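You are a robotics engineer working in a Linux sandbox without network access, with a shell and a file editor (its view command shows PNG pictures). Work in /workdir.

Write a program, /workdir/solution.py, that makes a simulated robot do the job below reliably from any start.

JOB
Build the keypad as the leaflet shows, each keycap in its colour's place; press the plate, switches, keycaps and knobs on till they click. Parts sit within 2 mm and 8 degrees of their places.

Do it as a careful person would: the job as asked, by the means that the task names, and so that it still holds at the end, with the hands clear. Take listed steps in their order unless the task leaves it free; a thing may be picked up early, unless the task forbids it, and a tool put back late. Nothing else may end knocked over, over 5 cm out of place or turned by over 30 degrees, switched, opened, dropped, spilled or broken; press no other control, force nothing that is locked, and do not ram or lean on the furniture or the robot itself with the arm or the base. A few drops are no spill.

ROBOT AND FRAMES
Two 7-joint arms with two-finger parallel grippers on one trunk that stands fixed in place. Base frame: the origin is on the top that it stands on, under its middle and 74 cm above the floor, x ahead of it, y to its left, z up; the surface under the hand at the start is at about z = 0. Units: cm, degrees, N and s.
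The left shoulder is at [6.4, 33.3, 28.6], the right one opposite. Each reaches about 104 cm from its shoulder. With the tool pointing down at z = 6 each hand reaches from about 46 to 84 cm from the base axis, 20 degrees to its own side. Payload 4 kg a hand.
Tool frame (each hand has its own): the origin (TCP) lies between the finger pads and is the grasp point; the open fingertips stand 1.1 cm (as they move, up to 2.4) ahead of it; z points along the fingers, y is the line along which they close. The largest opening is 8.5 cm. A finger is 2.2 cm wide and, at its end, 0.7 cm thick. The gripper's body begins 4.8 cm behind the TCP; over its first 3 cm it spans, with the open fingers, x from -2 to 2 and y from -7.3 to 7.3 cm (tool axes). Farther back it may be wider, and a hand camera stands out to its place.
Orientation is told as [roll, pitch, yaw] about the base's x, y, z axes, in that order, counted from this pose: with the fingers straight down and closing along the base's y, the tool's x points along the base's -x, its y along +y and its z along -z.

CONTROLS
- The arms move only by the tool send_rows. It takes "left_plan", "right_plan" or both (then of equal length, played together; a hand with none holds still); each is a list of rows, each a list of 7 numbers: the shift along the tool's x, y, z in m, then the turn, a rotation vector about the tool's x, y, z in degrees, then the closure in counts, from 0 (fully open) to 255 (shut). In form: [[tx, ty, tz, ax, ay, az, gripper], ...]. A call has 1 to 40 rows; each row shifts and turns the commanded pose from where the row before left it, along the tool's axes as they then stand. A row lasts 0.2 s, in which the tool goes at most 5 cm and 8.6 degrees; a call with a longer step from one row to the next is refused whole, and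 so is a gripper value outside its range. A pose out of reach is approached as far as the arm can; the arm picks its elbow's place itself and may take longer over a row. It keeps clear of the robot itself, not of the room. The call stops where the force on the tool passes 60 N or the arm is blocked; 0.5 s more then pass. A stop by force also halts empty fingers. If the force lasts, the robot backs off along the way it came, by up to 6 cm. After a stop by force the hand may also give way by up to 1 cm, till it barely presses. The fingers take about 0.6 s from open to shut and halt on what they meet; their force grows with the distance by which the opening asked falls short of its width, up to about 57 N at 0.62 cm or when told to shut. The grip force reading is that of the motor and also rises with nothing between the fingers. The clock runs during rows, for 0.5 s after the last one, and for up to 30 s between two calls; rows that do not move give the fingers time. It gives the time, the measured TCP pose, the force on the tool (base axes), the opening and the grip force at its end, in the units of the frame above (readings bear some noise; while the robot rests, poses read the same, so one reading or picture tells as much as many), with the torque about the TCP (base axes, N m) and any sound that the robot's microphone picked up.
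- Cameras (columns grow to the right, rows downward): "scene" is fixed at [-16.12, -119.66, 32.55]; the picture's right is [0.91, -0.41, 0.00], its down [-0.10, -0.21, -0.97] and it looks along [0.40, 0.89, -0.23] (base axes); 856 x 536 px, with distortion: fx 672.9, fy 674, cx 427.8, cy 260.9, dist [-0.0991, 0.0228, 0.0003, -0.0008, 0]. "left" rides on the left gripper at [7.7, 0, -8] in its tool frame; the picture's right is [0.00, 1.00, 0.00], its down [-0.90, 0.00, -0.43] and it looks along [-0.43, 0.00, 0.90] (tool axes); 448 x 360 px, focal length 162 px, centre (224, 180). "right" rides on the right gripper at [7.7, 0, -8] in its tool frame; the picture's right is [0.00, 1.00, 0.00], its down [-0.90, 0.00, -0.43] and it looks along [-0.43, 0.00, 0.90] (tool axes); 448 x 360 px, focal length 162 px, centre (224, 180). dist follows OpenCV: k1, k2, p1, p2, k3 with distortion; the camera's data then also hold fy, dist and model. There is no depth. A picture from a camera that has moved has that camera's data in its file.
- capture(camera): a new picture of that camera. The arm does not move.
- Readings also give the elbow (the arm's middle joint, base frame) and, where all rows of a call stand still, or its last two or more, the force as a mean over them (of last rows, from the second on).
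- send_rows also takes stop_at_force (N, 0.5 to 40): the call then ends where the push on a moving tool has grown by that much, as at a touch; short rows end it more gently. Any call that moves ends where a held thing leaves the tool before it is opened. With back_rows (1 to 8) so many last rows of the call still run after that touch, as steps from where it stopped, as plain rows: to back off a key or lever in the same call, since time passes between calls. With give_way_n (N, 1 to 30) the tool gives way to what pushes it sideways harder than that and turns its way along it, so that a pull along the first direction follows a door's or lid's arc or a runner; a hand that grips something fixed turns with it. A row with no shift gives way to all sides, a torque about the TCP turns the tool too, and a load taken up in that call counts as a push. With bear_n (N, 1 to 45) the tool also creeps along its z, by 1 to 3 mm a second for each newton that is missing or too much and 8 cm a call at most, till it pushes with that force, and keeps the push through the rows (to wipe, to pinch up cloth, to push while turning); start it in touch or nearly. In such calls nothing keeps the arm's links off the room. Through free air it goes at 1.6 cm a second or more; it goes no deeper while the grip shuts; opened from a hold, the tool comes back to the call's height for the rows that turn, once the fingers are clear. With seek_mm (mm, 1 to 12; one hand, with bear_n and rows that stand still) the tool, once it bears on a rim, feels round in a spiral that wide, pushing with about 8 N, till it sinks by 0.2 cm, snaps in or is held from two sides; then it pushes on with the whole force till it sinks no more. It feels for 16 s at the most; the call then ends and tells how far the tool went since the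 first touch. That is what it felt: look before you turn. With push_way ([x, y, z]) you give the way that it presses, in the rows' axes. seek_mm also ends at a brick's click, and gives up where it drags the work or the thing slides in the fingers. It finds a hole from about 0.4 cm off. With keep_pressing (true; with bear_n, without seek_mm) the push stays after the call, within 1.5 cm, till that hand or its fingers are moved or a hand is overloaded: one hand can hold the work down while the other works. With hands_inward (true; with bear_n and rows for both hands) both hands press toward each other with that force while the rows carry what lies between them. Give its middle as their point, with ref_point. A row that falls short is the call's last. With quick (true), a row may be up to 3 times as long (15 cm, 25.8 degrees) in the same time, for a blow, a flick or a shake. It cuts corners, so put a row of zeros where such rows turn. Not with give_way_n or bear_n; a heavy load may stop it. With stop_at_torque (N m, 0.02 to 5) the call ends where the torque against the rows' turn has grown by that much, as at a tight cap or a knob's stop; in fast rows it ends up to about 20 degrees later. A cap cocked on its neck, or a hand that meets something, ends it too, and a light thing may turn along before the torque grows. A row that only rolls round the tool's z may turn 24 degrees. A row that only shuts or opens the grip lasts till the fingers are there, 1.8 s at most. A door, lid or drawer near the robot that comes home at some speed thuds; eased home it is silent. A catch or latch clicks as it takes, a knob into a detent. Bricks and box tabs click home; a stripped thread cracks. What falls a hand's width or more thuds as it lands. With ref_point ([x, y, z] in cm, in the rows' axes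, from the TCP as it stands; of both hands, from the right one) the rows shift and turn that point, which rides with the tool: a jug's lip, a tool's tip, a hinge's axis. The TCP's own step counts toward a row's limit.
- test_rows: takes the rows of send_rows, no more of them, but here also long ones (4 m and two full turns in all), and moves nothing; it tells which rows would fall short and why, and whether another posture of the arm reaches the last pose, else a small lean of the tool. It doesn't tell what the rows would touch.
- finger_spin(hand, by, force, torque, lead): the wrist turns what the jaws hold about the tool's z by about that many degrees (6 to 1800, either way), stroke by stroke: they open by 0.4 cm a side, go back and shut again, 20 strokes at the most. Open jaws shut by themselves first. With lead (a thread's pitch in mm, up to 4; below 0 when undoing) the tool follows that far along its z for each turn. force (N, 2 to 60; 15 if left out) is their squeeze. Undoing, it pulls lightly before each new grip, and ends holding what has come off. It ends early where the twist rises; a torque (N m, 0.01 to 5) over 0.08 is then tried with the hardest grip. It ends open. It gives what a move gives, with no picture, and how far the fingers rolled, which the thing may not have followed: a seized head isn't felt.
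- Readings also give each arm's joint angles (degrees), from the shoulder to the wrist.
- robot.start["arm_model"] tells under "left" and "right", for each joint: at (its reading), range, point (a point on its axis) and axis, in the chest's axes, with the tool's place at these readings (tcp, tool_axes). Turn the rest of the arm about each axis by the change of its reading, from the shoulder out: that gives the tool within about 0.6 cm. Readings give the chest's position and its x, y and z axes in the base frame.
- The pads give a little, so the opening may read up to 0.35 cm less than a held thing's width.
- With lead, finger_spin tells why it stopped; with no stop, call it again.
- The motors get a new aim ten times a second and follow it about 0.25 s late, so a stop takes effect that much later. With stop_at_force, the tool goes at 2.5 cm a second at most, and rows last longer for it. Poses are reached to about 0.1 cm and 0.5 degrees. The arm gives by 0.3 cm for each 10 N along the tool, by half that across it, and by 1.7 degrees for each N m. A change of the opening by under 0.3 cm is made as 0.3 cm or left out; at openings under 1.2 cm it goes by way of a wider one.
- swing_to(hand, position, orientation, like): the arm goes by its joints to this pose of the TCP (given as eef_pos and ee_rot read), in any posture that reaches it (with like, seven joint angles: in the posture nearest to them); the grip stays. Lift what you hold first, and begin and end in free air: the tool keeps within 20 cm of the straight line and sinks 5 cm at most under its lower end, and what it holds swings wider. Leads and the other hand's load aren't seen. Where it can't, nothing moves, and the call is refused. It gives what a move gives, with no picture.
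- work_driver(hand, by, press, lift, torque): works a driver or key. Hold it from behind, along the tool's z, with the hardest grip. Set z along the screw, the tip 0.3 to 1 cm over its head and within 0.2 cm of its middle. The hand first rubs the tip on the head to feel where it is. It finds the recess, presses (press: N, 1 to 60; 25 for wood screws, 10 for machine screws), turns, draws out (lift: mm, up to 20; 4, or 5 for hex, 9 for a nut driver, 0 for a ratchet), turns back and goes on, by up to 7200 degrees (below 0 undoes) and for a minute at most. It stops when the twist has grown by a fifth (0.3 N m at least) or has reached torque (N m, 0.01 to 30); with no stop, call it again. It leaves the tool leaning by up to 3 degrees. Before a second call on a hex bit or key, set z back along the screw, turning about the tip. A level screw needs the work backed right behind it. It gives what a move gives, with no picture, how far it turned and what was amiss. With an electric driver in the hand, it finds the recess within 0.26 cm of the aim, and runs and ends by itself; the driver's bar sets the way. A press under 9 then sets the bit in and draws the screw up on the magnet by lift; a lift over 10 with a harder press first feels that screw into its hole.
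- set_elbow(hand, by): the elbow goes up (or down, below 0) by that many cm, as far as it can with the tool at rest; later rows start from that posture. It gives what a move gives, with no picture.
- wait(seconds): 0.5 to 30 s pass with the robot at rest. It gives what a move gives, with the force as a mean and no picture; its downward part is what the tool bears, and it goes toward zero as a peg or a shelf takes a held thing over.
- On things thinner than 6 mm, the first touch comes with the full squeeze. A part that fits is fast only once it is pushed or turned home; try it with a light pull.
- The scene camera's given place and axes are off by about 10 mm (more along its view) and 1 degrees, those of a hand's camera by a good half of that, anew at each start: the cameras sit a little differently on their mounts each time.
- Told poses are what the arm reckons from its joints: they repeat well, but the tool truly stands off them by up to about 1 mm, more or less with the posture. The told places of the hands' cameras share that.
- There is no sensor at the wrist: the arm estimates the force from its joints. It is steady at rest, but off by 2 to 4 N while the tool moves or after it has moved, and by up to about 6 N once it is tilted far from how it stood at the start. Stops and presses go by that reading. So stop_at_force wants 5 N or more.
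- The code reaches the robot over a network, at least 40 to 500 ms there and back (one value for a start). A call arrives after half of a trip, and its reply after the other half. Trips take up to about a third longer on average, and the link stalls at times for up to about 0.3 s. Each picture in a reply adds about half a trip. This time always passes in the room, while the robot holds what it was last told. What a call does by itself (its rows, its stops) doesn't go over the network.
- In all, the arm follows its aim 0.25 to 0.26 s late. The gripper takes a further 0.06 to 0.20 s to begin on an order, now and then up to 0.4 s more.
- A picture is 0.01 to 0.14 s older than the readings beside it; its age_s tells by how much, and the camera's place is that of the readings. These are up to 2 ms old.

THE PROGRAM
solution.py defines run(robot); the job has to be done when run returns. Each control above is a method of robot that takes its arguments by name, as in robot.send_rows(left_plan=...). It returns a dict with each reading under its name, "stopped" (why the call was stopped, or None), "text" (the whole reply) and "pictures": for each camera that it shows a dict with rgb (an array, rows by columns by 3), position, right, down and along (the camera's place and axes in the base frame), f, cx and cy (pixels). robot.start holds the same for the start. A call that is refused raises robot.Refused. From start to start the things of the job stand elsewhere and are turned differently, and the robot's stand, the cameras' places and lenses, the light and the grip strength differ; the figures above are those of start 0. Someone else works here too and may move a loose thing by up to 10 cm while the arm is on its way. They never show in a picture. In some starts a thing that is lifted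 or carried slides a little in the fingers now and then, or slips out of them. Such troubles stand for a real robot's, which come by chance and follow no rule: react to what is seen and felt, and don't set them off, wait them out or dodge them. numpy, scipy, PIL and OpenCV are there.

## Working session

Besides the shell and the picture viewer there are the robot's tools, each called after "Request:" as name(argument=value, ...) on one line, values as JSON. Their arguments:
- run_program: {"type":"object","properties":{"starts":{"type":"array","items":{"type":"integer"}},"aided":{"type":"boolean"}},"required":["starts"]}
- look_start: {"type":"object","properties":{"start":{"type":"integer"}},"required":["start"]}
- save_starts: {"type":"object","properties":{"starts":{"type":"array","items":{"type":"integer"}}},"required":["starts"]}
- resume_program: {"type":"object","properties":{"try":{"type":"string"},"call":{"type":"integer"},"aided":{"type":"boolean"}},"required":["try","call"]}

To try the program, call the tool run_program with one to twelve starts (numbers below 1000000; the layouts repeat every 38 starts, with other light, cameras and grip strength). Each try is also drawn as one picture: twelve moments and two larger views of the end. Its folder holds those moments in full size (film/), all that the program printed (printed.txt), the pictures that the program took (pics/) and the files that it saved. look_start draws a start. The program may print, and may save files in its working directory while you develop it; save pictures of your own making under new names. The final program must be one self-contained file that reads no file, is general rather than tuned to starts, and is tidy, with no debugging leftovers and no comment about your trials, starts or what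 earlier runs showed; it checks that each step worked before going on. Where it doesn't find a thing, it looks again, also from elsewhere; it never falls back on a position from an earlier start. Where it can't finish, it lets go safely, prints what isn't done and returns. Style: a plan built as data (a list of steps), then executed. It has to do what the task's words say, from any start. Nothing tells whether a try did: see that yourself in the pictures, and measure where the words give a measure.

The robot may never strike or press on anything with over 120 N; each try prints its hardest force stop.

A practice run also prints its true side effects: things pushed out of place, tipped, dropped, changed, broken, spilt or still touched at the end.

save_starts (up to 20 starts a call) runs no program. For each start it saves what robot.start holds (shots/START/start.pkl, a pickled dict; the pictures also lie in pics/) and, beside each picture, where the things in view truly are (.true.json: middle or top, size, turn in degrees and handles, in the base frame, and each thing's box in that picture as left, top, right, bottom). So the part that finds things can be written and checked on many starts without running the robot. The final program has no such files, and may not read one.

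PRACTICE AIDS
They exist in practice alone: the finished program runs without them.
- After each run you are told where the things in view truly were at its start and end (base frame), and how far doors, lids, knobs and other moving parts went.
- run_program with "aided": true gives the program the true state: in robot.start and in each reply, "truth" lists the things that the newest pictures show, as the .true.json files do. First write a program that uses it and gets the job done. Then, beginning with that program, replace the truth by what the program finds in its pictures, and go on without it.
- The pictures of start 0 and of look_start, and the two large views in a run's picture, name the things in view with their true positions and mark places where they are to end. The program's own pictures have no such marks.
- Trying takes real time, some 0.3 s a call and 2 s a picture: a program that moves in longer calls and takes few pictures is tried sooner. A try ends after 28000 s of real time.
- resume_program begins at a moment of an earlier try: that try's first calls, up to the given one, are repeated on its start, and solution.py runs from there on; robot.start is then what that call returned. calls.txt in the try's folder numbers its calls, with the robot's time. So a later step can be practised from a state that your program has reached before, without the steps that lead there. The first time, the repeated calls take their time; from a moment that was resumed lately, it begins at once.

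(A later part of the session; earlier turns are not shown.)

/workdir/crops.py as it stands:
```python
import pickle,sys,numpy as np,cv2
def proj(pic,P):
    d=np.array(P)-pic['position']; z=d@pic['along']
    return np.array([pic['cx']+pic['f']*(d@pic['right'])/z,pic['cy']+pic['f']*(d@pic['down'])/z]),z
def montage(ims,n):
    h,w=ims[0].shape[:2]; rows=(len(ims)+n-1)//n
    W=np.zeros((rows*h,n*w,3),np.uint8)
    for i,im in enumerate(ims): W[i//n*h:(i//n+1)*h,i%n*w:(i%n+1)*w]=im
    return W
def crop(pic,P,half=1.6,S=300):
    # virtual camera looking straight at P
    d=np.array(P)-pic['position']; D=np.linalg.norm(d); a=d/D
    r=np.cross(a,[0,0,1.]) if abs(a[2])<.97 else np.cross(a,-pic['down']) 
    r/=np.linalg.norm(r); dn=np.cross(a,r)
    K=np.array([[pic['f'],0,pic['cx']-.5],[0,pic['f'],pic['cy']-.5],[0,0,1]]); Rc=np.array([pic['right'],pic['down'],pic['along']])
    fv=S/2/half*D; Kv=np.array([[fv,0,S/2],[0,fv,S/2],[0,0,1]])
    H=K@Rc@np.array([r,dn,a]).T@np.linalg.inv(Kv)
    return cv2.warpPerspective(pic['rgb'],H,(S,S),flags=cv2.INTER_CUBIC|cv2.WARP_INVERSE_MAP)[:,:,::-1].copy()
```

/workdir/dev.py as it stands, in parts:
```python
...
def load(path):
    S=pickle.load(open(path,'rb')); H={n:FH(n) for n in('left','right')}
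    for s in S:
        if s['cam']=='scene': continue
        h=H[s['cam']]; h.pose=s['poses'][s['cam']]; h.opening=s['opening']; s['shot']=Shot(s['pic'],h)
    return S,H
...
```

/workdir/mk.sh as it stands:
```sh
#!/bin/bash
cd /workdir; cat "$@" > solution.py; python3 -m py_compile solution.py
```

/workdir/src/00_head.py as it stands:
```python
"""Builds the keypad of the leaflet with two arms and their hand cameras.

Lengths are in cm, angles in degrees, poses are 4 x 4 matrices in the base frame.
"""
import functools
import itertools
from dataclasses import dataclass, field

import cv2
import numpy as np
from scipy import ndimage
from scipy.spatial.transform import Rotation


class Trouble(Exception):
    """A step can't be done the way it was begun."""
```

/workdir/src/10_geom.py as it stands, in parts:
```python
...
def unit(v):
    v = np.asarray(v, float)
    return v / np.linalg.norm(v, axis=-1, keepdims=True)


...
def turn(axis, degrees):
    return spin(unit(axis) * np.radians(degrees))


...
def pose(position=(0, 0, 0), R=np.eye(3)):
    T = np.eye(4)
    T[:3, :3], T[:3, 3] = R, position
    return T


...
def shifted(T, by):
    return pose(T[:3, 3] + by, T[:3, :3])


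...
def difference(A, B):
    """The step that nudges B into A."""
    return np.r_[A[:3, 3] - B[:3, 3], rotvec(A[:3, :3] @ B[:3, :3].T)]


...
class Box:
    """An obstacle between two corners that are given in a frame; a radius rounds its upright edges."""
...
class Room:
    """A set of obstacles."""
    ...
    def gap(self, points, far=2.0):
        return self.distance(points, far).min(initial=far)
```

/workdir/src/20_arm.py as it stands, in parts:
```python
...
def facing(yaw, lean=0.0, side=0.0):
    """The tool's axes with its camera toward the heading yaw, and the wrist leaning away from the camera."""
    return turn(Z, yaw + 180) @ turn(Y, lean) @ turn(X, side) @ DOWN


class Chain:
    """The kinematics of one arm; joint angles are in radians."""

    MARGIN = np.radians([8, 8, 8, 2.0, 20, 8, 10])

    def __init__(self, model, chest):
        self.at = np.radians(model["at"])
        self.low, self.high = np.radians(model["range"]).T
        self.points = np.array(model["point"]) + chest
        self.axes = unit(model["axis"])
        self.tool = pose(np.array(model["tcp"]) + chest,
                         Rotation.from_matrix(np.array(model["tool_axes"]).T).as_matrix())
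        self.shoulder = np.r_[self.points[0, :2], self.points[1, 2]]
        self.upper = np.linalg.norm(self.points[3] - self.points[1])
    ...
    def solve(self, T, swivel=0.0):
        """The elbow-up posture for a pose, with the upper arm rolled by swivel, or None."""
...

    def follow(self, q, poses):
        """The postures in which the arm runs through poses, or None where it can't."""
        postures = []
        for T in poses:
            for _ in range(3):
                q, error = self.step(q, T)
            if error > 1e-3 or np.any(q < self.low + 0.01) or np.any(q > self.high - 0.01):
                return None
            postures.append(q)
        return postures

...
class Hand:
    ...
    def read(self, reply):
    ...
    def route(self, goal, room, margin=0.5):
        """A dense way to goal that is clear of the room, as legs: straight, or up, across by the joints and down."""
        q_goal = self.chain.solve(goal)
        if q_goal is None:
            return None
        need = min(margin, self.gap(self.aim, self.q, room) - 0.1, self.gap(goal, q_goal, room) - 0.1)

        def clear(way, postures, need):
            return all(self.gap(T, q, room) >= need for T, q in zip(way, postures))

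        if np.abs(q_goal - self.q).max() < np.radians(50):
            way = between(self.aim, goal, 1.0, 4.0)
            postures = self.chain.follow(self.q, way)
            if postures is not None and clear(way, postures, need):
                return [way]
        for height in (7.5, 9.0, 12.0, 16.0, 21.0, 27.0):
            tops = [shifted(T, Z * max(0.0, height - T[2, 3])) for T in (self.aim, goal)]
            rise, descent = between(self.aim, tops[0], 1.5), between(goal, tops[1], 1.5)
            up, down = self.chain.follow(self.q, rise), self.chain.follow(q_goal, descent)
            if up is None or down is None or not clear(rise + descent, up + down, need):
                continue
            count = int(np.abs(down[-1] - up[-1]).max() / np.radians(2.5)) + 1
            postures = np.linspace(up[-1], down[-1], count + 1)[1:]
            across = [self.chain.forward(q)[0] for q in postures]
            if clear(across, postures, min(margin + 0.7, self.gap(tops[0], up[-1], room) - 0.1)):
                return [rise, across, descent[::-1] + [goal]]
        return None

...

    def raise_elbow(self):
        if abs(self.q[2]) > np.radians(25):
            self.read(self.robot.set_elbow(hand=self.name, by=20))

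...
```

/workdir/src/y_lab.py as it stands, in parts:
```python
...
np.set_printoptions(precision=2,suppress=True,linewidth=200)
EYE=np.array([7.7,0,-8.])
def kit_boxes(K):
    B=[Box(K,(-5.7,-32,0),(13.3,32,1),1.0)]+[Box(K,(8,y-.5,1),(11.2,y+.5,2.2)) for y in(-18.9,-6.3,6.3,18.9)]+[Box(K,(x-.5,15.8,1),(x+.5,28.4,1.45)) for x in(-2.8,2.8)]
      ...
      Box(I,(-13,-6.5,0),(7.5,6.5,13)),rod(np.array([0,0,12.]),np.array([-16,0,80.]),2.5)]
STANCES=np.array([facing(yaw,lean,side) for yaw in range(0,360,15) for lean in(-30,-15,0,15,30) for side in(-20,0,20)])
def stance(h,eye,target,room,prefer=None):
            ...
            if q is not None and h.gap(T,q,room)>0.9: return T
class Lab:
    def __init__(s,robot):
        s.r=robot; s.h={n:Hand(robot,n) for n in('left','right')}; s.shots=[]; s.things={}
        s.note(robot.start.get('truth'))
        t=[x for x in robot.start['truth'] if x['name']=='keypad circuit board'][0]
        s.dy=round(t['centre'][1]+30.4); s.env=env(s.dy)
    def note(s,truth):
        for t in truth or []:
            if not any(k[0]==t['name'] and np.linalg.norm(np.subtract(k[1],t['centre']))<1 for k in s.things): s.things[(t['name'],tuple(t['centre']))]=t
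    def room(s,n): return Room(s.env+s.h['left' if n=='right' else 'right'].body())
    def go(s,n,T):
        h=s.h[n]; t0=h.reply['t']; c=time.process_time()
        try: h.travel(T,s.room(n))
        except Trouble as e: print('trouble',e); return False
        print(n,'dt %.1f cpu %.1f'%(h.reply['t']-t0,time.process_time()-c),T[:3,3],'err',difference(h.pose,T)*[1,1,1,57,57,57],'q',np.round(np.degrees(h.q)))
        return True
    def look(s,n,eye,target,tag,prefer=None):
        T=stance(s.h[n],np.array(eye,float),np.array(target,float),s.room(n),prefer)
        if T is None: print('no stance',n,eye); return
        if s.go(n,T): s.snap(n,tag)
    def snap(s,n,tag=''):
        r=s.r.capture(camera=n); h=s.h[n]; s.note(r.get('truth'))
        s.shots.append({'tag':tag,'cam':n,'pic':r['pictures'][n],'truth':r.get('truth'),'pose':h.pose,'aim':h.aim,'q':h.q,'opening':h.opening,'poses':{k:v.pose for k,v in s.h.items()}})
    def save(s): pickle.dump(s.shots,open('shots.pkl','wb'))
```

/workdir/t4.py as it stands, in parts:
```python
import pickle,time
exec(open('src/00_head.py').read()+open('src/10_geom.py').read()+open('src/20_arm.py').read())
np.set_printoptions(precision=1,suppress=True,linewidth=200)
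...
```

```bash
cd /workdir && python3 - <<'E'
s=open('src/20_arm.py').read()
s=s.replace('''    def follow(self, q, poses):
        """The postures in''','''    def spans(self, wrists):
        return np.linalg.norm(wrists - self.shoulder, axis=-1)

    def raised(self, T, height):
        """T lifted to a height, and drawn in or out where that would take the wrist out of its reach."""
        if T[2, 3] >= height:
            return T
        T = shifted(T, Z * (height - T[2, 3]))
        reach = T[:3, 3] - self.hand * T[:3, 2] - self.shoulder
        level = np.sqrt(max(np.clip(np.linalg.norm(reach), *self.SPAN) ** 2 - reach[2] ** 2, 1.0))
        return shifted(T, unit(reach * (1, 1, 0)) * (level - np.linalg.norm(reach[:2])))

    def follow(self, q, poses):
        """The postures in''')
s=s.replace('''    MARGIN = np.radians([8, 8, 8, 2.0, 20, 8, 10])
''','''    MARGIN = np.radians([8, 8, 8, 2.0, 20, 8, 10])
    SPAN = (25.3, 72.6)         # how near to and how far from the shoulder the wrist works
''')
s=s.replace("tops = [shifted(T, Z * max(0.0, height - T[2, 3])) for T in (self.aim, goal)]","tops = [self.chain.raised(T, height) for T in (self.aim, goal)]")
s=s.replace('''    def raise_elbow(self):''','''    def viewpoints(self, target, room, distance, cost):
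        """Free poses from which the camera sees target, the best first.

        cost(ways, stances) rates the unit vectors from target to the camera, and the tool's axes.
        """
        stances = np.repeat(STANCES, len(SIGHTS), 0)
        ways = -np.einsum("nij,nj->ni", stances, np.tile(SIGHTS, (len(STANCES), 1)))
        turned = np.degrees(np.arccos(np.clip((np.einsum("nij,ij->n", stances, self.aim[:3, :3]) - 1) / 2, -1, 1)))
        rating = cost(ways, stances) + 0.2 * turned + 0.35 * np.degrees(np.arccos(-stances[:, 2, 2]))
        ranges = distance * np.array([1.0, 1.12, 1.25, 1.45, 1.7])
        places = target + ranges[:, None, None] * ways - stances @ EYE
        spans = self.chain.spans(places - self.chain.hand * stances[:, :, 2])
        rating = np.where((spans > self.chain.SPAN[0]) & (spans < self.chain.SPAN[1]) & (places[..., 2] > 5),
                          rating + 40 * (ranges[:, None] / distance - 1), np.inf)
        for index in np.argsort(rating, None)[:min(600, np.isfinite(rating).sum())]:
            k, i = np.unravel_index(index, rating.shape)
            T = pose(places[k, i], stances[i])
            q = self.chain.solve(T)
            if q is not None and self.gap(T, q, room) > 0.9:
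                yield T, target + ranges[k] * ways[i]

    def raise_elbow(self):''')
s=s.replace('''class Chain:''','''EYE = np.array([7.7, 0.0, -8.0])        # the hand's camera in the tool frame
SIGHTS = np.array([turn(Y, -ahead) @ turn(X, aside) @ Z for ahead, aside in (    # clear of the open fingers
    (48, 0), (28, 0), (10, 0), (-8, 0), (-6, 32), (-6, -32), (16, 30), (16, -30))])
STANCES = np.array([facing(yaw, lean, side) for yaw in range(0, 360, 15)
                    for lean in (-25, -12, 0, 12, 25) for side in (-15, 0, 15)])


class Chain:''')
open('src/20_arm.py','w').write(s)
s=open('src/y_lab.py').read()
a=s.index('STANCES='); b=s.index('class Lab')
s=s[:a]+s[b:]
a=s.index('    def look('); b=s.index('    def snap(')
s=s[:a]+'''    def look(s,n,target,dist,cost,tag):
        h=s.h[n]; room=s.room(n); target=np.array(target,float)
        for T,eye in itertools.islice(h.viewpoints(target,room,dist,cost),40):
            if room.gap(np.linspace(target,eye,12)[4:])>0.5 and s.go(n,T): s.snap(n,tag); return unit(eye-target)
        print('no view',n,target); return Z
'''+s[b:]
s=s.replace("EYE=np.array([7.7,0,-8.])\n","").replace("t0=h.reply['t']","t0=s.t").replace("        print(n,'dt","        s.t=h.reply['t']; print(n,'dt").replace("s.shots=[];","s.shots=[]; s.t=0;")
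s=s.replace("print(n,'dt %.1f cpu %.1f'%(h.reply['t']-t0,time.process_time()-c),T[:3,3],'err',difference(h.pose,T)*[1,1,1,57,57,57],'q',np.round(np.degrees(h.q)))","print(n,'dt %.1f'%(h.reply['t']-t0),T[:3,3],file=LOG)")
s="LOG=open('log.txt','w')\n"+s.replace("def save(s): ","def save(s): LOG.flush(); ")
open('src/y_lab.py','w').write(s)
E
cat > src/y1.py <<'E'
def degs(c): return np.degrees(np.arccos(np.clip(c,-1,1)))
def toward(way,yaw=None):
    return lambda ways,st: 1.5*degs(ways@unit(way))+(0 if yaw is None else 0.6*degs(st[:,:,0]@turn(Z,yaw)@X))
def afresh(used):
    return lambda ways,st: 1.2*np.maximum(np.abs(degs(ways[:,2])-37)-8,0)+sum(70*np.exp(-(degs(ways@u)/42)**2) for u in used)
def run(robot):
    t0=time.time(); L=Lab(robot); d=np.array([0,L.dy,0.])
    PARK={'left':pose((29,17,26),facing(90)),'right':pose((14,-68,26),facing(0))}
    def parts(n):
        P=[t for t in L.things.values() if t['name'] in('key switch','square keycap','encoder knob') and (t['centre'][1]-L.dy>-37)==(n=='left')]
        for t in sorted(P,key=lambda t:t['centre'][1]*(1 if n=='right' else -1)):
            used=[]
            for k in range(3): used.append(L.look(n,t['centre'],12,afresh(used),('part',t['name'],tuple(t['centre']))))
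    L.go('left',PARK['left'])
    n='right'
    L.look(n,(25,-43,0),36,toward(Z),'lookout')
    for y in (-75,-60,-45,-30): L.look(n,d+(29,y,0),20,toward((.15,0,1),0),'survey')
    for y,yaw in ((-30,90),(-32,180),(-36,270),(-54,270),(-56,180),(-52,90)): L.look(n,d+(28,y,2),14,toward(Z,yaw),'cal')
    for y in (-45,-60,-75): L.look(n,d+(16,y,0),20,toward((-.1,0,1)),'survey')
    parts(n); L.go(n,PARK[n])
    n='left'
    for y in (-2,-16,-30): L.look(n,d+(16,y,0),20,toward((-.1,0,1),180),'survey')
    for y,yaw in ((-33,180),(-33,270),(-30,340),(-29,90),(-30,20)): L.look(n,d+(28,y,2),14,toward(Z,yaw),'cal')
    for y in (-16,-2): L.look(n,d+(30,y,0),20,toward((.15,0,1),0),'survey')
    parts(n)
    L.save(); print('real',time.time()-t0)
E
./mk.sh src/00_head.py src/10_geom.py src/20_arm.py src/y_lab.py src/y1.py
cat > tmp/a.py <<'E'
import pickle,numpy as np,cv2
ims=[]
for n in range(40):
    s=pickle.load(open(f'shots/{n}/start.pkl','rb')); im=cv2.resize(s['pictures']['right']['rgb'][:,:,::-1],None,fx=.36,fy=.36,interpolation=cv2.INTER_AREA); cv2.putText(im,str(n),(2,14),0,.5,(0,0,255),2); ims.append(im)
from crops import montage
cv2.imwrite('tmp/m.png',montage(ims,8))
E
./py tmp/a.py
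```

```text
(no output)
```

View /workdir/tmp/m.png

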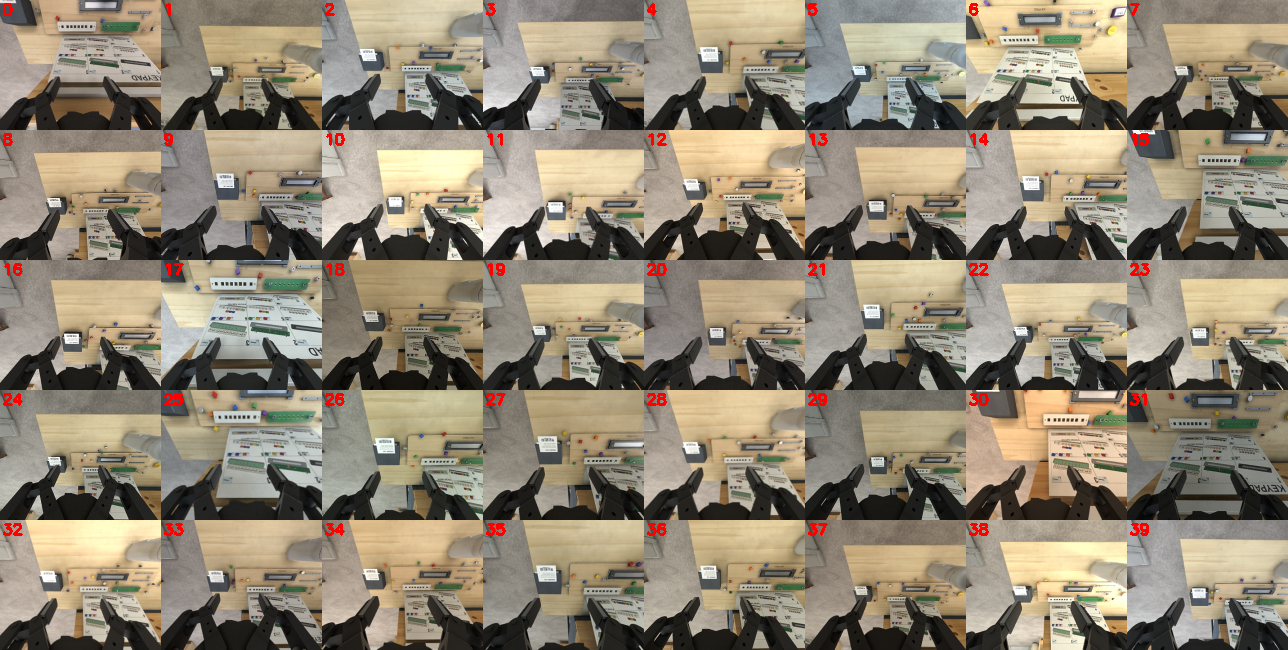

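Request:
run_program(starts=[5,6,13,17,18,24,30,31,33,38], aided=true)

```text
start 5: the program ran to its end; ended at 309 s after 174 calls; force stops 0; side effects: none; picture: runs/016_start5/film.png
truly, at the start (base frame, cm): keypad circuit board middle [31.3, -30.4, 3.5], turned -90.0 degrees; switch plate middle [31.3, -55.6, 2.5], turned -90.0 degrees; key switch middle [37.4, -15.0, 0.7], turned -90.0 degrees; key switch middle [28.7, -15.4, 1.9], turned 61.0 degrees; key switch middle [26.3, -22.0, 1.9], turned 72.0 degrees; key switch middle [28.4, -9.3, 0.9], turned -113.0 degrees; key switch middle [26.9, -42.0, 1.9], turned 94.0 degrees; key switch middle [10.2, -25.3, 0.8], turned -166.0 degrees; square keycap middle [16.8, -68.3, 1.6], turned -60.0 degrees; square keycap middle [27.1, -77.0, 0.6], turned 147.0 degrees; square keycap middle [18.6, -74.7, 1.6], turned 64.0 degrees; square keycap middle [25.2, -69.8, 1.6], turned -91.0 degrees; square keycap middle [27.2, -54.4, 1.6], turned 71.0 degrees; square keycap middle [27.1, -33.9, 1.6], turned 151.0 degrees; encoder knob middle [14.7, -40.4, 1.2], turned -122.0 degrees; encoder knob middle [33.0, -76.3, 0.9], turned 74.0 degrees
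truly, at the end (base frame, cm): keypad circuit board middle [31.3, -30.4, 3.5], turned -90.0 degrees; switch plate middle [31.3, -55.6, 2.5], turned -90.0 degrees; key switch middle [37.4, -15.0, 0.7], turned -90.0 degrees; key switch middle [28.7, -15.4, 1.9], turned 61.0 degrees; key switch middle [26.3, -22.0, 1.9], turned 72.0 degrees; key switch middle [28.4, -9.3, 0.9], turned -113.0 degrees; key switch middle [26.9, -42.0, 1.9], turned 94.0 degrees; key switch middle [10.2, -25.3, 0.8], turned -166.0 degrees; square keycap middle [16.8, -68.3, 1.6], turned -60.0 degrees; square keycap middle [27.1, -77.0, 0.6], turned 147.0 degrees; square keycap middle [18.6, -74.7, 1.6], turned 64.0 degrees; square keycap middle [25.2, -69.8, 1.6], turned -91.0 degrees; square keycap middle [27.2, -54.4, 1.6], turned 71.0 degrees; square keycap middle [27.1, -33.9, 1.6], turned 151.0 degrees; encoder knob middle [14.7, -40.4, 1.2], turned -122.0 degrees; encoder knob middle [33.0, -76.3, 0.9], turned 74.0 degrees
trouble the left hand finds no free way
trouble the left hand finds no free way
trouble the left hand finds no free way
trouble the left hand finds no free way
trouble the left hand finds no free way
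trouble the left hand finds no free way
no view left [ 10.2 -25.3   0.8]
trouble the left hand finds no free way
real 265.40506410598755

start 6: the program ran to its end; ended at 402 s after 189 calls; force stops 0; side effects: none; picture: runs/016_start6/film.png
truly, at the start (base frame, cm): keypad circuit board middle [31.3, -30.4, 3.5], turned -90.0 degrees; switch plate middle [31.3, -55.6, 2.5], turned -90.0 degrees; key switch middle [26.5, -8.6, 0.9], turned -33.0 degrees; key switch middle [22.5, -26.6, 1.9], turned -148.0 degrees; key switch middle [37.4, -18.0, 0.7], turned -41.0 degrees; key switch middle [19.0, -16.7, 2.5], turned 11.0 degrees; key switch middle [29.8, -11.3, 1.9], turned -173.0 degrees; key switch middle [14.0, -35.6, 0.7], turned -170.0 degrees; square keycap middle [30.3, -38.8, 1.6], turned 133.0 degrees; square keycap middle [33.0, -76.9, 0.6], turned 85.0 degrees; square keycap middle [26.8, -44.7, 1.6], turned 65.0 degrees; square keycap middle [25.5, -62.9, 1.6], turned -19.0 degrees; square keycap middle [14.8, -68.4, 1.0], turned -127.0 degrees; square keycap middle [31.9, -73.0, 1.6], turned 75.0 degrees; encoder knob middle [24.0, -13.1, 1.9], turned -157.0 degrees; encoder knob middle [28.5, -77.0, 0.9], turned 82.0 degrees
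truly, at the end (base frame, cm): keypad circuit board middle [31.3, -30.4, 3.5], turned -90.0 degrees; switch plate middle [31.3, -55.6, 2.5], turned -90.0 degrees; key switch middle [31.8, -7.3, 0.7], turned -22.0 degrees; key switch middle [22.5, -26.6, 1.9], turned -148.0 degrees; key switch middle [37.4, -18.0, 0.7], turned -41.0 degrees; key switch middle [19.0, -16.7, 2.5], turned 11.0 degrees; key switch middle [29.8, -11.3, 1.9], turned -173.0 degrees; key switch middle [14.0, -35.6, 0.7], turned -170.0 degrees; square keycap middle [30.3, -38.8, 1.6], turned 133.0 degrees; square keycap middle [33.0, -76.9, 0.6], turned 85.0 degrees; square keycap middle [26.8, -44.7, 1.6], turned 65.0 degrees; square keycap middle [25.5, -62.9, 1.6], turned -19.0 degrees; square keycap middle [14.8, -68.4, 1.0], turned -127.0 degrees; square keycap middle [31.9, -73.0, 1.6], turned 75.0 degrees; encoder knob middle [24.0, -13.1, 1.9], turned -157.0 degrees; encoder knob middle [28.5, -77.0, 0.9], turned 82.0 degrees
trouble the left hand finds no free way
no view left [ 14.  -35.6   0.7]
real 327.50490975379944

start 13: the program ran to its end; ended at 327 s after 178 calls; force stops 0; side effects: none; picture: runs/016_start13/film.png
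truly, at the start (base frame, cm): keypad circuit board middle [31.3, -30.4, 3.5], turned -90.0 degrees; switch plate middle [31.3, -55.6, 2.5], turned -90.0 degrees; key switch middle [18.1, -8.1, 0.9], turned -30.0 degrees; key switch middle [16.9, -37.6, 1.9], turned 98.0 degrees; key switch middle [17.1, -29.2, 1.9], turned 76.0 degrees; key switch middle [26.6, -39.9, 1.9], turned 162.0 degrees; key switch middle [14.6, -28.0, 0.7], turned -134.0 degrees; key switch middle [14.8, -44.3, 0.9], turned 92.0 degrees; square keycap middle [16.3, -54.7, 1.6], turned -68.0 degrees; square keycap middle [30.7, -68.9, 1.6], turned -33.0 degrees; square keycap middle [32.0, -76.3, 0.6], turned 137.0 degrees; square keycap middle [27.3, -73.0, 1.6], turned 89.0 degrees; square keycap middle [32.2, -43.2, 1.6], turned 50.0 degrees; square keycap middle [37.4, -69.2, 0.6], turned -96.0 degrees; encoder knob middle [28.7, -8.8, 1.0], turned -176.0 degrees; encoder knob middle [15.6, -75.6, 0.9], turned 105.0 degrees
truly, at the end (base frame, cm): keypad circuit board middle [31.3, -30.4, 3.5], turned -90.0 degrees; switch plate middle [31.3, -55.6, 2.5], turned -90.0 degrees; key switch middle [18.1, -8.1, 0.9], turned -30.0 degrees; key switch middle [16.9, -37.6, 1.9], turned 98.0 degrees; key switch middle [17.1, -29.2, 1.9], turned 76.0 degrees; key switch middle [26.6, -39.9, 1.9], turned 162.0 degrees; key switch middle [14.6, -28.0, 0.7], turned -134.0 degrees; key switch middle [14.8, -44.3, 0.9], turned 92.0 degrees; square keycap middle [16.3, -54.7, 1.6], turned -68.0 degrees; square keycap middle [30.7, -68.9, 1.6], turned -33.0 degrees; square keycap middle [32.0, -76.3, 0.6], turned 137.0 degrees; square keycap middle [27.3, -73.0, 1.6], turned 89.0 degrees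; square keycap middle [32.2, -43.2, 1.6], turned 50.0 degrees; square keycap middle [37.4, -69.2, 0.6], turned -96.0 degrees; encoder knob middle [15.6, -75.6, 0.9], turned 105.0 degrees; keypad kit board middle [25.5, -43.0, 1.1], turned -90.0 degrees
trouble the left hand finds no free way
trouble the left hand finds no free way
trouble the left hand finds no free way
trouble the left hand finds no free way
trouble the left hand finds no free way
trouble the left hand finds no free way
trouble the left hand finds no free way
trouble the left hand finds no free way
trouble the left hand finds no free way
trouble the left hand finds no free way
trouble the left hand finds no free way
trouble the left hand finds no free way
trouble the left hand finds no free way
trouble the left hand finds no free way
trouble the left hand finds no free way
trouble the left hand finds no free way
no view left [ 14.6 -28.    0.7]
real 271.63163900375366

start 17: the program ran to its end; ended at 371 s after 170 calls; force stops 0; side effects: none; picture: runs/016_start17/film.png
truly, at the start (base frame, cm): keypad circuit board middle [31.3, -30.4, 3.5], turned -90.0 degrees; switch plate middle [31.3, -55.6, 2.5], turned -90.0 degrees; key switch middle [28.6, -11.2, 1.9], turned -40.0 degrees; key switch middle [25.7, -29.3, 1.9], turned -41.0 degrees; key switch middle [29.0, -16.3, 1.9], turned 64.0 degrees; key switch middle [37.3, -13.3, 0.8], turned -168.0 degrees; square keycap middle [19.1, -74.0, 1.6], turned -12.0 degrees; square keycap middle [13.3, -52.4, 0.6], turned -105.0 degrees; square keycap middle [27.8, -43.2, 1.6], turned -21.0 degrees; square keycap middle [32.9, -74.0, 1.6], turned -149.0 degrees; square keycap middle [26.5, -53.7, 1.6], turned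 116.0 degrees; square keycap middle [14.9, -78.3, 0.6], turned -37.0 degrees; encoder knob middle [17.1, -36.3, 1.9], turned -2.0 degrees; encoder knob middle [22.9, -65.9, 1.9], turned -23.0 degrees; keypad leaflet middle [45.0, -43.0, 13.3], turned -90.0 degrees; keypad kit board middle [25.5, -43.0, 1.1], turned -90.0 degrees
truly, at the end (base frame, cm): keypad circuit board middle [31.3, -30.4, 3.5], turned -90.0 degrees; switch plate middle [31.3, -55.6, 2.5], turned -90.0 degrees; key switch middle [28.6, -11.2, 1.9], turned -40.0 degrees; key switch middle [25.7, -29.3, 1.9], turned -41.0 degrees; key switch middle [29.0, -16.3, 1.9], turned 64.0 degrees; square keycap middle [19.1, -74.0, 1.6], turned -12.0 degrees; square keycap middle [13.3, -52.4, 0.6], turned -105.0 degrees; square keycap middle [27.8, -43.2, 1.6], turned -21.0 degrees; square keycap middle [32.9, -74.0, 1.6], turned -149.0 degrees; square keycap middle [26.5, -53.7, 1.6], turned 116.0 degrees; square keycap middle [14.9, -78.3, 0.6], turned -37.0 degrees; encoder knob middle [17.1, -36.3, 1.9], turned -2.0 degrees; encoder knob middle [22.9, -65.9, 1.9], turned -23.0 degrees; keypad case middle [21.7, -43.0, 1.9], turned -90.0 degrees; keypad kit board middle [25.5, -43.0, 1.1], turned -90.0 degrees; keypad leaflet middle [45.0, -43.0, 13.3], turned -90.0 degrees
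trouble the left hand finds no free way
trouble the left hand finds no free way
trouble the left hand finds no free way
trouble the left hand finds no free way
trouble the left hand finds no free way
trouble the left hand finds no free way
trouble the left hand finds no free way
trouble the left hand finds no free way
trouble the left hand finds no free way
trouble the left hand finds no free way
trouble the left hand finds no free way
trouble the left hand finds no free way
trouble the left hand finds no free way
trouble the left hand finds no free way
trouble the left hand finds no free way
trouble the left hand finds no free way
trouble the left hand finds no free way
trouble the left hand finds no free way
trouble the left hand finds no free way
trouble the left hand finds no free way
trouble the left hand finds no free way
trouble the left hand finds no free way
trouble the left hand finds no free way
trouble the left hand finds no free way
trouble the left hand finds no free way
no view left [ 14.  -24.1   0.7]
trouble the left hand finds no free way
trouble the left hand finds no free way
real 311.6006610393524

start 18: the program ran to its end; ended at 443 s after 212 calls; force stops 0; side effects: none; picture: runs/016_start18/film.png
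truly, at the start (base frame, cm): keypad circuit board middle [31.3, -30.4, 3.5], turned -90.0 degrees; switch plate middle [31.3, -55.6, 2.5], turned -90.0 degrees; key switch middle [21.2, -14.2, 1.9], turned 88.0 degrees; key switch middle [16.2, -30.5, 1.9], turned -46.0 degrees; key switch middle [24.3, -58.9, 1.9], turned -109.0 degrees; key switch middle [21.7, -8.7, 0.9], turned -14.0 degrees; key switch middle [34.9, -9.7, 0.9], turned 133.0 degrees; key switch middle [18.0, -12.3, 1.9], turned 51.0 degrees; square keycap middle [28.0, -52.6, 1.6], turned 152.0 degrees; square keycap middle [21.3, -62.9, 1.6], turned -123.0 degrees; square keycap middle [23.6, -74.8, 1.6], turned -99.0 degrees; square keycap middle [13.6, -53.2, 0.6], turned -179.0 degrees; square keycap middle [34.0, -77.5, 0.6], turned -71.0 degrees; encoder knob middle [36.3, -16.6, 1.0], turned 89.0 degrees; encoder knob middle [28.4, -74.5, 1.9], turned 173.0 degrees; badge tin middle [27.0, -3.0, 0.9], turned -100.0 degrees
truly, at the end (base frame, cm): keypad circuit board middle [31.3, -30.4, 3.5], turned -90.0 degrees; switch plate middle [31.3, -55.6, 2.5], turned -90.0 degrees; key switch middle [21.2, -14.2, 1.9], turned 88.0 degrees; key switch middle [21.1, -27.1, 1.7], turned -60.0 degrees; key switch middle [24.3, -58.9, 1.9], turned -109.0 degrees; key switch middle [21.7, -8.7, 0.9], turned -14.0 degrees; key switch middle [34.9, -9.7, 0.9], turned 133.0 degrees; key switch middle [18.0, -12.3, 1.9], turned 51.0 degrees; square keycap middle [28.0, -52.6, 1.6], turned 152.0 degrees; square keycap middle [21.3, -62.9, 1.6], turned -123.0 degrees; square keycap middle [23.6, -74.8, 1.6], turned -99.0 degrees; square keycap middle [13.6, -53.2, 0.6], turned -179.0 degrees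; square keycap middle [34.0, -77.5, 0.6], turned -71.0 degrees; encoder knob middle [36.3, -16.6, 1.0], turned 89.0 degrees; encoder knob middle [28.4, -74.5, 1.9], turned 173.0 degrees; dice pack middle [19.0, -3.0, 0.9], turned -86.0 degrees
trouble the left hand finds no free way
trouble the left hand finds no free way
trouble the left hand finds no free way
trouble the left hand finds no free way
real 362.3531963825226

start 24: the program ran to its end; ended at 372 s after 187 calls; force stops 0; side effects: none; picture: runs/016_start24/film.png
truly, at the start (base frame, cm): keypad circuit board middle [31.3, -30.4, 3.5], turned -90.0 degrees; switch plate middle [31.3, -55.6, 2.5], turned -90.0 degrees; key switch middle [33.5, -16.4, 1.9], turned 113.0 degrees; key switch middle [28.5, -11.3, 1.9], turned -31.0 degrees; key switch middle [11.4, -48.9, 0.8], turned -84.0 degrees; key switch middle [17.5, -28.9, 1.9], turned -48.0 degrees; key switch middle [26.5, -29.4, 1.9], turned -165.0 degrees; key switch middle [35.7, -10.1, 0.9], turned -9.0 degrees; square keycap middle [16.1, -51.1, 1.6], turned 100.0 degrees; square keycap middle [31.3, -40.8, 1.6], turned -81.0 degrees; square keycap middle [22.8, -66.3, 1.6], turned -89.0 degrees; square keycap middle [31.2, -74.2, 1.6], turned 92.0 degrees; square keycap middle [14.5, -53.3, 0.9], turned -116.0 degrees; square keycap middle [22.9, -58.8, 1.6], turned 8.0 degrees; encoder knob middle [18.2, -9.1, 0.9], turned -94.0 degrees; encoder knob middle [17.4, -64.1, 1.9], turned 50.0 degrees
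truly, at the end (base frame, cm): keypad circuit board middle [31.3, -30.4, 3.5], turned -90.0 degrees; switch plate middle [31.3, -55.6, 2.5], turned -90.0 degrees; key switch middle [33.5, -16.4, 1.9], turned 113.0 degrees; key switch middle [28.5, -11.3, 1.9], turned -31.0 degrees; key switch middle [11.4, -48.9, 0.8], turned -84.0 degrees; key switch middle [17.5, -28.9, 1.9], turned -48.0 degrees; key switch middle [26.5, -29.4, 1.9], turned -165.0 degrees; key switch middle [35.7, -10.1, 0.9], turned -9.0 degrees; square keycap middle [16.1, -51.1, 1.6], turned 100.0 degrees; square keycap middle [31.3, -40.8, 1.6], turned -81.0 degrees; square keycap middle [22.8, -66.3, 1.6], turned -90.0 degrees; square keycap middle [29.4, -68.4, 1.6], turned 70.0 degrees; square keycap middle [14.5, -53.3, 0.9], turned -116.0 degrees; square keycap middle [22.9, -58.8, 1.6], turned 8.0 degrees; encoder knob middle [18.2, -9.1, 0.9], turned -94.0 degrees; encoder knob middle [17.4, -64.1, 1.9], turned 50.0 degrees
trouble the left hand finds no free way
trouble the left hand finds no free way
trouble the left hand finds no free way
trouble the left hand finds no free way
trouble the left hand finds no free way
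trouble the left hand finds no free way
trouble the left hand finds no free way
trouble the left hand finds no free way
trouble the left hand finds no free way
trouble the left hand finds no free way
trouble the left hand finds no free way
trouble the left hand finds no free way
trouble the left hand finds no free way
trouble the left hand finds no free way
trouble the left hand finds no free way
trouble the left hand finds no free way
trouble the left hand finds no free way
trouble the left hand finds no free way
trouble the left hand finds no free way
trouble the left hand finds no free way
trouble the left hand finds no free way
trouble the left hand finds no free way
trouble the left hand finds no free way
trouble the left hand finds no free way
trouble the left hand finds no free way
trouble the left hand finds no free way
trouble the left hand finds no free way
trouble the left hand finds no free way
trouble the left hand finds no free way
trouble the left hand finds no free way
trouble the left hand finds no free way
trouble the left hand finds no free way
trouble the left hand finds no free way
trouble the left hand finds no free way
no view left [ 17.5 -28.9   1.9]
real 303.32606315612793

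start 30: the program ran to its end; ended at 288 s after 156 calls; force stops 0; side effects: none; picture: runs/016_start30/film.png
truly, at the start (base frame, cm): keypad circuit board middle [31.3, -30.4, 3.5], turned -90.0 degrees; switch plate middle [31.3, -55.6, 2.5], turned -90.0 degrees; key switch middle [29.8, -9.8, 0.9], turned 161.0 degrees; key switch middle [23.4, -13.1, 1.9], turned -6.0 degrees; key switch middle [25.8, -25.6, 1.9], turned 82.0 degrees; key switch middle [27.0, -16.1, 1.9], turned -52.0 degrees; key switch middle [25.4, -29.1, 1.9], turned 90.0 degrees; square keycap middle [28.4, -34.6, 1.6], turned -133.0 degrees; square keycap middle [19.5, -56.7, 1.6], turned -36.0 degrees; square keycap middle [19.7, -74.0, 1.6], turned -117.0 degrees; square keycap middle [32.5, -43.8, 1.6], turned 48.0 degrees; square keycap middle [19.3, -67.9, 1.6], turned 0.0 degrees; square keycap middle [27.0, -53.7, 1.6], turned 22.0 degrees; encoder knob middle [35.2, -8.4, 0.9], turned 168.0 degrees; encoder knob middle [14.8, -62.2, 0.9], turned 28.0 degrees; keypad leaflet middle [45.0, -43.0, 13.3], turned -90.0 degrees
truly, at the end (base frame, cm): keypad circuit board middle [31.3, -30.4, 3.5], turned -90.0 degrees; switch plate middle [31.3, -55.6, 2.5], turned -90.0 degrees; key switch middle [29.8, -9.8, 0.9], turned 161.0 degrees; key switch middle [23.4, -13.1, 1.9], turned -6.0 degrees; key switch middle [25.8, -25.6, 1.9], turned 82.0 degrees; key switch middle [27.0, -16.1, 1.9], turned -52.0 degrees; key switch middle [25.4, -29.1, 1.9], turned 90.0 degrees; key switch middle [20.3, -14.3, 1.9], turned -89.0 degrees; square keycap middle [28.4, -34.6, 1.6], turned -133.0 degrees; square keycap middle [19.5, -56.7, 1.6], turned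 -36.0 degrees; square keycap middle [19.7, -74.0, 1.6], turned -117.0 degrees; square keycap middle [32.5, -43.8, 1.6], turned 48.0 degrees; square keycap middle [19.3, -67.9, 1.6], turned 0.0 degrees; square keycap middle [27.0, -53.7, 1.6], turned 22.0 degrees; encoder knob middle [14.8, -62.2, 0.9], turned 28.0 degrees; keypad case middle [21.7, -43.0, 1.9], turned -90.0 degrees
trouble the left hand finds no free way
trouble the left hand finds no free way
trouble the left hand finds no free way
trouble the left hand finds no free way
trouble the left hand finds no free way
real 239.89494132995605

start 31: the program ran to its end; ended at 348 s after 176 calls; force stops 0; side effects: none; picture: runs/016_start31/film.png
truly, at the start (base frame, cm): keypad circuit board middle [31.3, -30.4, 3.5], turned -90.0 degrees; switch plate middle [31.3, -55.6, 2.5], turned -90.0 degrees; key switch middle [17.0, -40.6, 1.9], turned -27.0 degrees; key switch middle [37.2, -13.5, 0.7], turned -167.0 degrees; key switch middle [32.6, -7.8, 0.9], turned 82.0 degrees; key switch middle [17.1, -29.2, 1.9], turned -154.0 degrees; key switch middle [16.6, -13.2, 1.9], turned -155.0 degrees; square keycap middle [15.3, -76.9, 0.6], turned -170.0 degrees; square keycap middle [26.5, -41.7, 1.6], turned 93.0 degrees; square keycap middle [20.0, -63.3, 1.6], turned 6.0 degrees; square keycap middle [21.2, -56.4, 1.6], turned -146.0 degrees; square keycap middle [28.7, -32.5, 1.6], turned 157.0 degrees; square keycap middle [35.0, -78.4, 0.6], turned 98.0 degrees; encoder knob middle [21.0, -27.2, 1.9], turned 38.0 degrees; encoder knob middle [32.9, -74.2, 1.9], turned -40.0 degrees; keypad leaflet middle [45.9, -41.9, 13.3], turned -90.0 degrees
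truly, at the end (base frame, cm): keypad circuit board middle [31.3, -30.4, 3.5], turned -90.0 degrees; switch plate middle [31.3, -55.6, 2.5], turned -90.0 degrees; key switch middle [17.0, -40.6, 1.9], turned -27.0 degrees; key switch middle [37.2, -13.5, 0.7], turned -167.0 degrees; key switch middle [17.1, -29.2, 1.9], turned -154.0 degrees; square keycap middle [15.3, -76.9, 0.6], turned -170.0 degrees; square keycap middle [26.5, -41.7, 1.6], turned 93.0 degrees; square keycap middle [20.0, -63.3, 1.6], turned 6.0 degrees; square keycap middle [21.2, -56.4, 1.6], turned -146.0 degrees; square keycap middle [28.7, -32.5, 1.6], turned 157.0 degrees; square keycap middle [35.0, -78.4, 0.6], turned 98.0 degrees; encoder knob middle [21.0, -27.2, 1.9], turned 38.0 degrees; encoder knob middle [32.9, -74.2, 1.9], turned -40.0 degrees; keypad case middle [21.7, -43.0, 1.9], turned -90.0 degrees; keypad kit board middle [25.5, -43.0, 1.1], turned -90.0 degrees; keypad leaflet middle [45.9, -41.9, 13.3], turned -90.0 degrees
trouble the right hand finds no free way
trouble the left hand finds no free way
real 288.1786558628082

start 33: the program ran to its end; ended at 315 s after 171 calls; force stops 0; side effects: none; picture: runs/016_start33/film.png
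truly, at the start (base frame, cm): keypad circuit board middle [31.3, -25.4, 3.5], turned -90.0 degrees; switch plate middle [31.3, -50.6, 2.5], turned -90.0 degrees; key switch middle [36.1, -7.6, 0.8], turned -105.0 degrees; key switch middle [30.4, -9.5, 1.9], turned -130.0 degrees; key switch middle [14.9, -3.0, 0.9], turned 135.0 degrees; key switch middle [23.1, -7.9, 1.9], turned -157.0 degrees; key switch middle [27.6, -2.8, 0.9], turned -28.0 degrees; key switch middle [22.1, -4.1, 0.9], turned -163.0 degrees; square keycap middle [15.2, -72.5, 0.6], turned -20.0 degrees; square keycap middle [23.8, -60.9, 1.6], turned 156.0 degrees; square keycap middle [24.6, -71.5, 0.9], turned -166.0 degrees; square keycap middle [28.0, -32.7, 1.6], turned -43.0 degrees; square keycap middle [27.0, -72.2, 0.6], turned 174.0 degrees; square keycap middle [24.4, -65.3, 1.6], turned -91.0 degrees; encoder knob middle [18.1, -24.3, 1.9], turned 116.0 degrees; encoder knob middle [31.5, -71.3, 1.0], turned 179.0 degrees
truly, at the end (base frame, cm): keypad circuit board middle [31.3, -25.4, 3.5], turned -90.0 degrees; switch plate middle [31.3, -50.6, 2.5], turned -90.0 degrees; key switch middle [36.1, -7.6, 0.8], turned -105.0 degrees; key switch middle [30.4, -9.5, 1.9], turned -130.0 degrees; key switch middle [14.9, -3.0, 0.9], turned 135.0 degrees; key switch middle [23.1, -7.9, 1.9], turned -157.0 degrees; key switch middle [27.6, -2.8, 0.9], turned -28.0 degrees; key switch middle [22.1, -4.1, 0.9], turned -163.0 degrees; square keycap middle [15.2, -72.5, 0.6], turned -20.0 degrees; square keycap middle [23.8, -60.9, 1.6], turned 156.0 degrees; square keycap middle [24.6, -71.5, 0.9], turned -166.0 degrees; square keycap middle [28.0, -32.7, 1.6], turned -43.0 degrees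; square keycap middle [27.0, -72.2, 0.6], turned 174.0 degrees; square keycap middle [24.4, -65.3, 1.6], turned -91.0 degrees; encoder knob middle [18.1, -24.3, 1.9], turned 116.0 degrees; encoder knob middle [31.5, -71.3, 1.0], turned 179.0 degrees
real 258.0746822357178

start 38: the program ran to its end; ended at 364 s after 187 calls; force stops 0; side effects: none; picture: runs/016_start38/film.png
truly, at the start (base frame, cm): keypad circuit board middle [31.3, -30.4, 3.5], turned -90.0 degrees; switch plate middle [31.3, -55.6, 2.5], turned -90.0 degrees; key switch middle [22.6, -8.4, 0.9], turned 20.0 degrees; key switch middle [18.9, -29.4, 1.9], turned -61.0 degrees; key switch middle [33.1, -15.6, 1.9], turned 161.0 degrees; key switch middle [26.3, -18.1, 1.9], turned -70.0 degrees; square keycap middle [16.5, -49.7, 1.6], turned -68.0 degrees; square keycap middle [14.2, -68.0, 0.9], turned 16.0 degrees; square keycap middle [27.2, -66.4, 1.6], turned -36.0 degrees; square keycap middle [28.3, -41.0, 1.6], turned 159.0 degrees; square keycap middle [16.6, -45.6, 1.6], turned 161.0 degrees; square keycap middle [16.7, -73.8, 1.6], turned 13.0 degrees; encoder knob middle [32.2, -9.3, 0.9], turned 77.0 degrees; encoder knob middle [23.9, -76.8, 1.0], turned -179.0 degrees; badge tin middle [27.0, -3.0, 0.9], turned -100.0 degrees; dice pack middle [19.0, -3.0, 0.9], turned -86.0 degrees
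truly, at the end (base frame, cm): keypad circuit board middle [31.3, -30.4, 3.5], turned -90.0 degrees; switch plate middle [31.3, -55.6, 2.5], turned -90.0 degrees; key switch middle [22.6, -8.4, 0.9], turned 20.0 degrees; key switch middle [18.9, -29.4, 1.9], turned -61.0 degrees; key switch middle [33.1, -15.6, 1.9], turned 161.0 degrees; key switch middle [12.5, -9.3, 0.7], turned -163.0 degrees; key switch middle [26.3, -18.1, 1.9], turned -70.0 degrees; key switch middle [13.1, -16.8, 0.7], turned 43.0 degrees; square keycap middle [16.5, -49.7, 1.6], turned -68.0 degrees; square keycap middle [11.3, -62.5, 0.9], turned 19.0 degrees; square keycap middle [27.2, -66.4, 1.6], turned -36.0 degrees; square keycap middle [28.3, -41.0, 1.6], turned 159.0 degrees; square keycap middle [16.6, -45.6, 1.6], turned 161.0 degrees; square keycap middle [16.7, -73.8, 1.6], turned 13.0 degrees; encoder knob middle [32.2, -9.3, 0.9], turned 77.0 degrees; encoder knob middle [23.9, -76.8, 1.0], turned -179.0 degrees
trouble the left hand finds no free way
trouble the left hand finds no free way
trouble the left hand finds no free way
trouble the left hand finds no free way
trouble the left hand finds no free way
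trouble the left hand finds no free way
trouble the left hand finds no free way
trouble the left hand finds no free way
trouble the left hand finds no free way
trouble the left hand finds no free way
trouble the left hand finds no free way
trouble the left hand finds no free way
trouble the left hand finds no free way
trouble the left hand finds no free way
trouble the left hand finds no free way
trouble the left hand finds no free way
trouble the left hand finds no free way
trouble the left hand finds no free way
real 300.86956453323364
```

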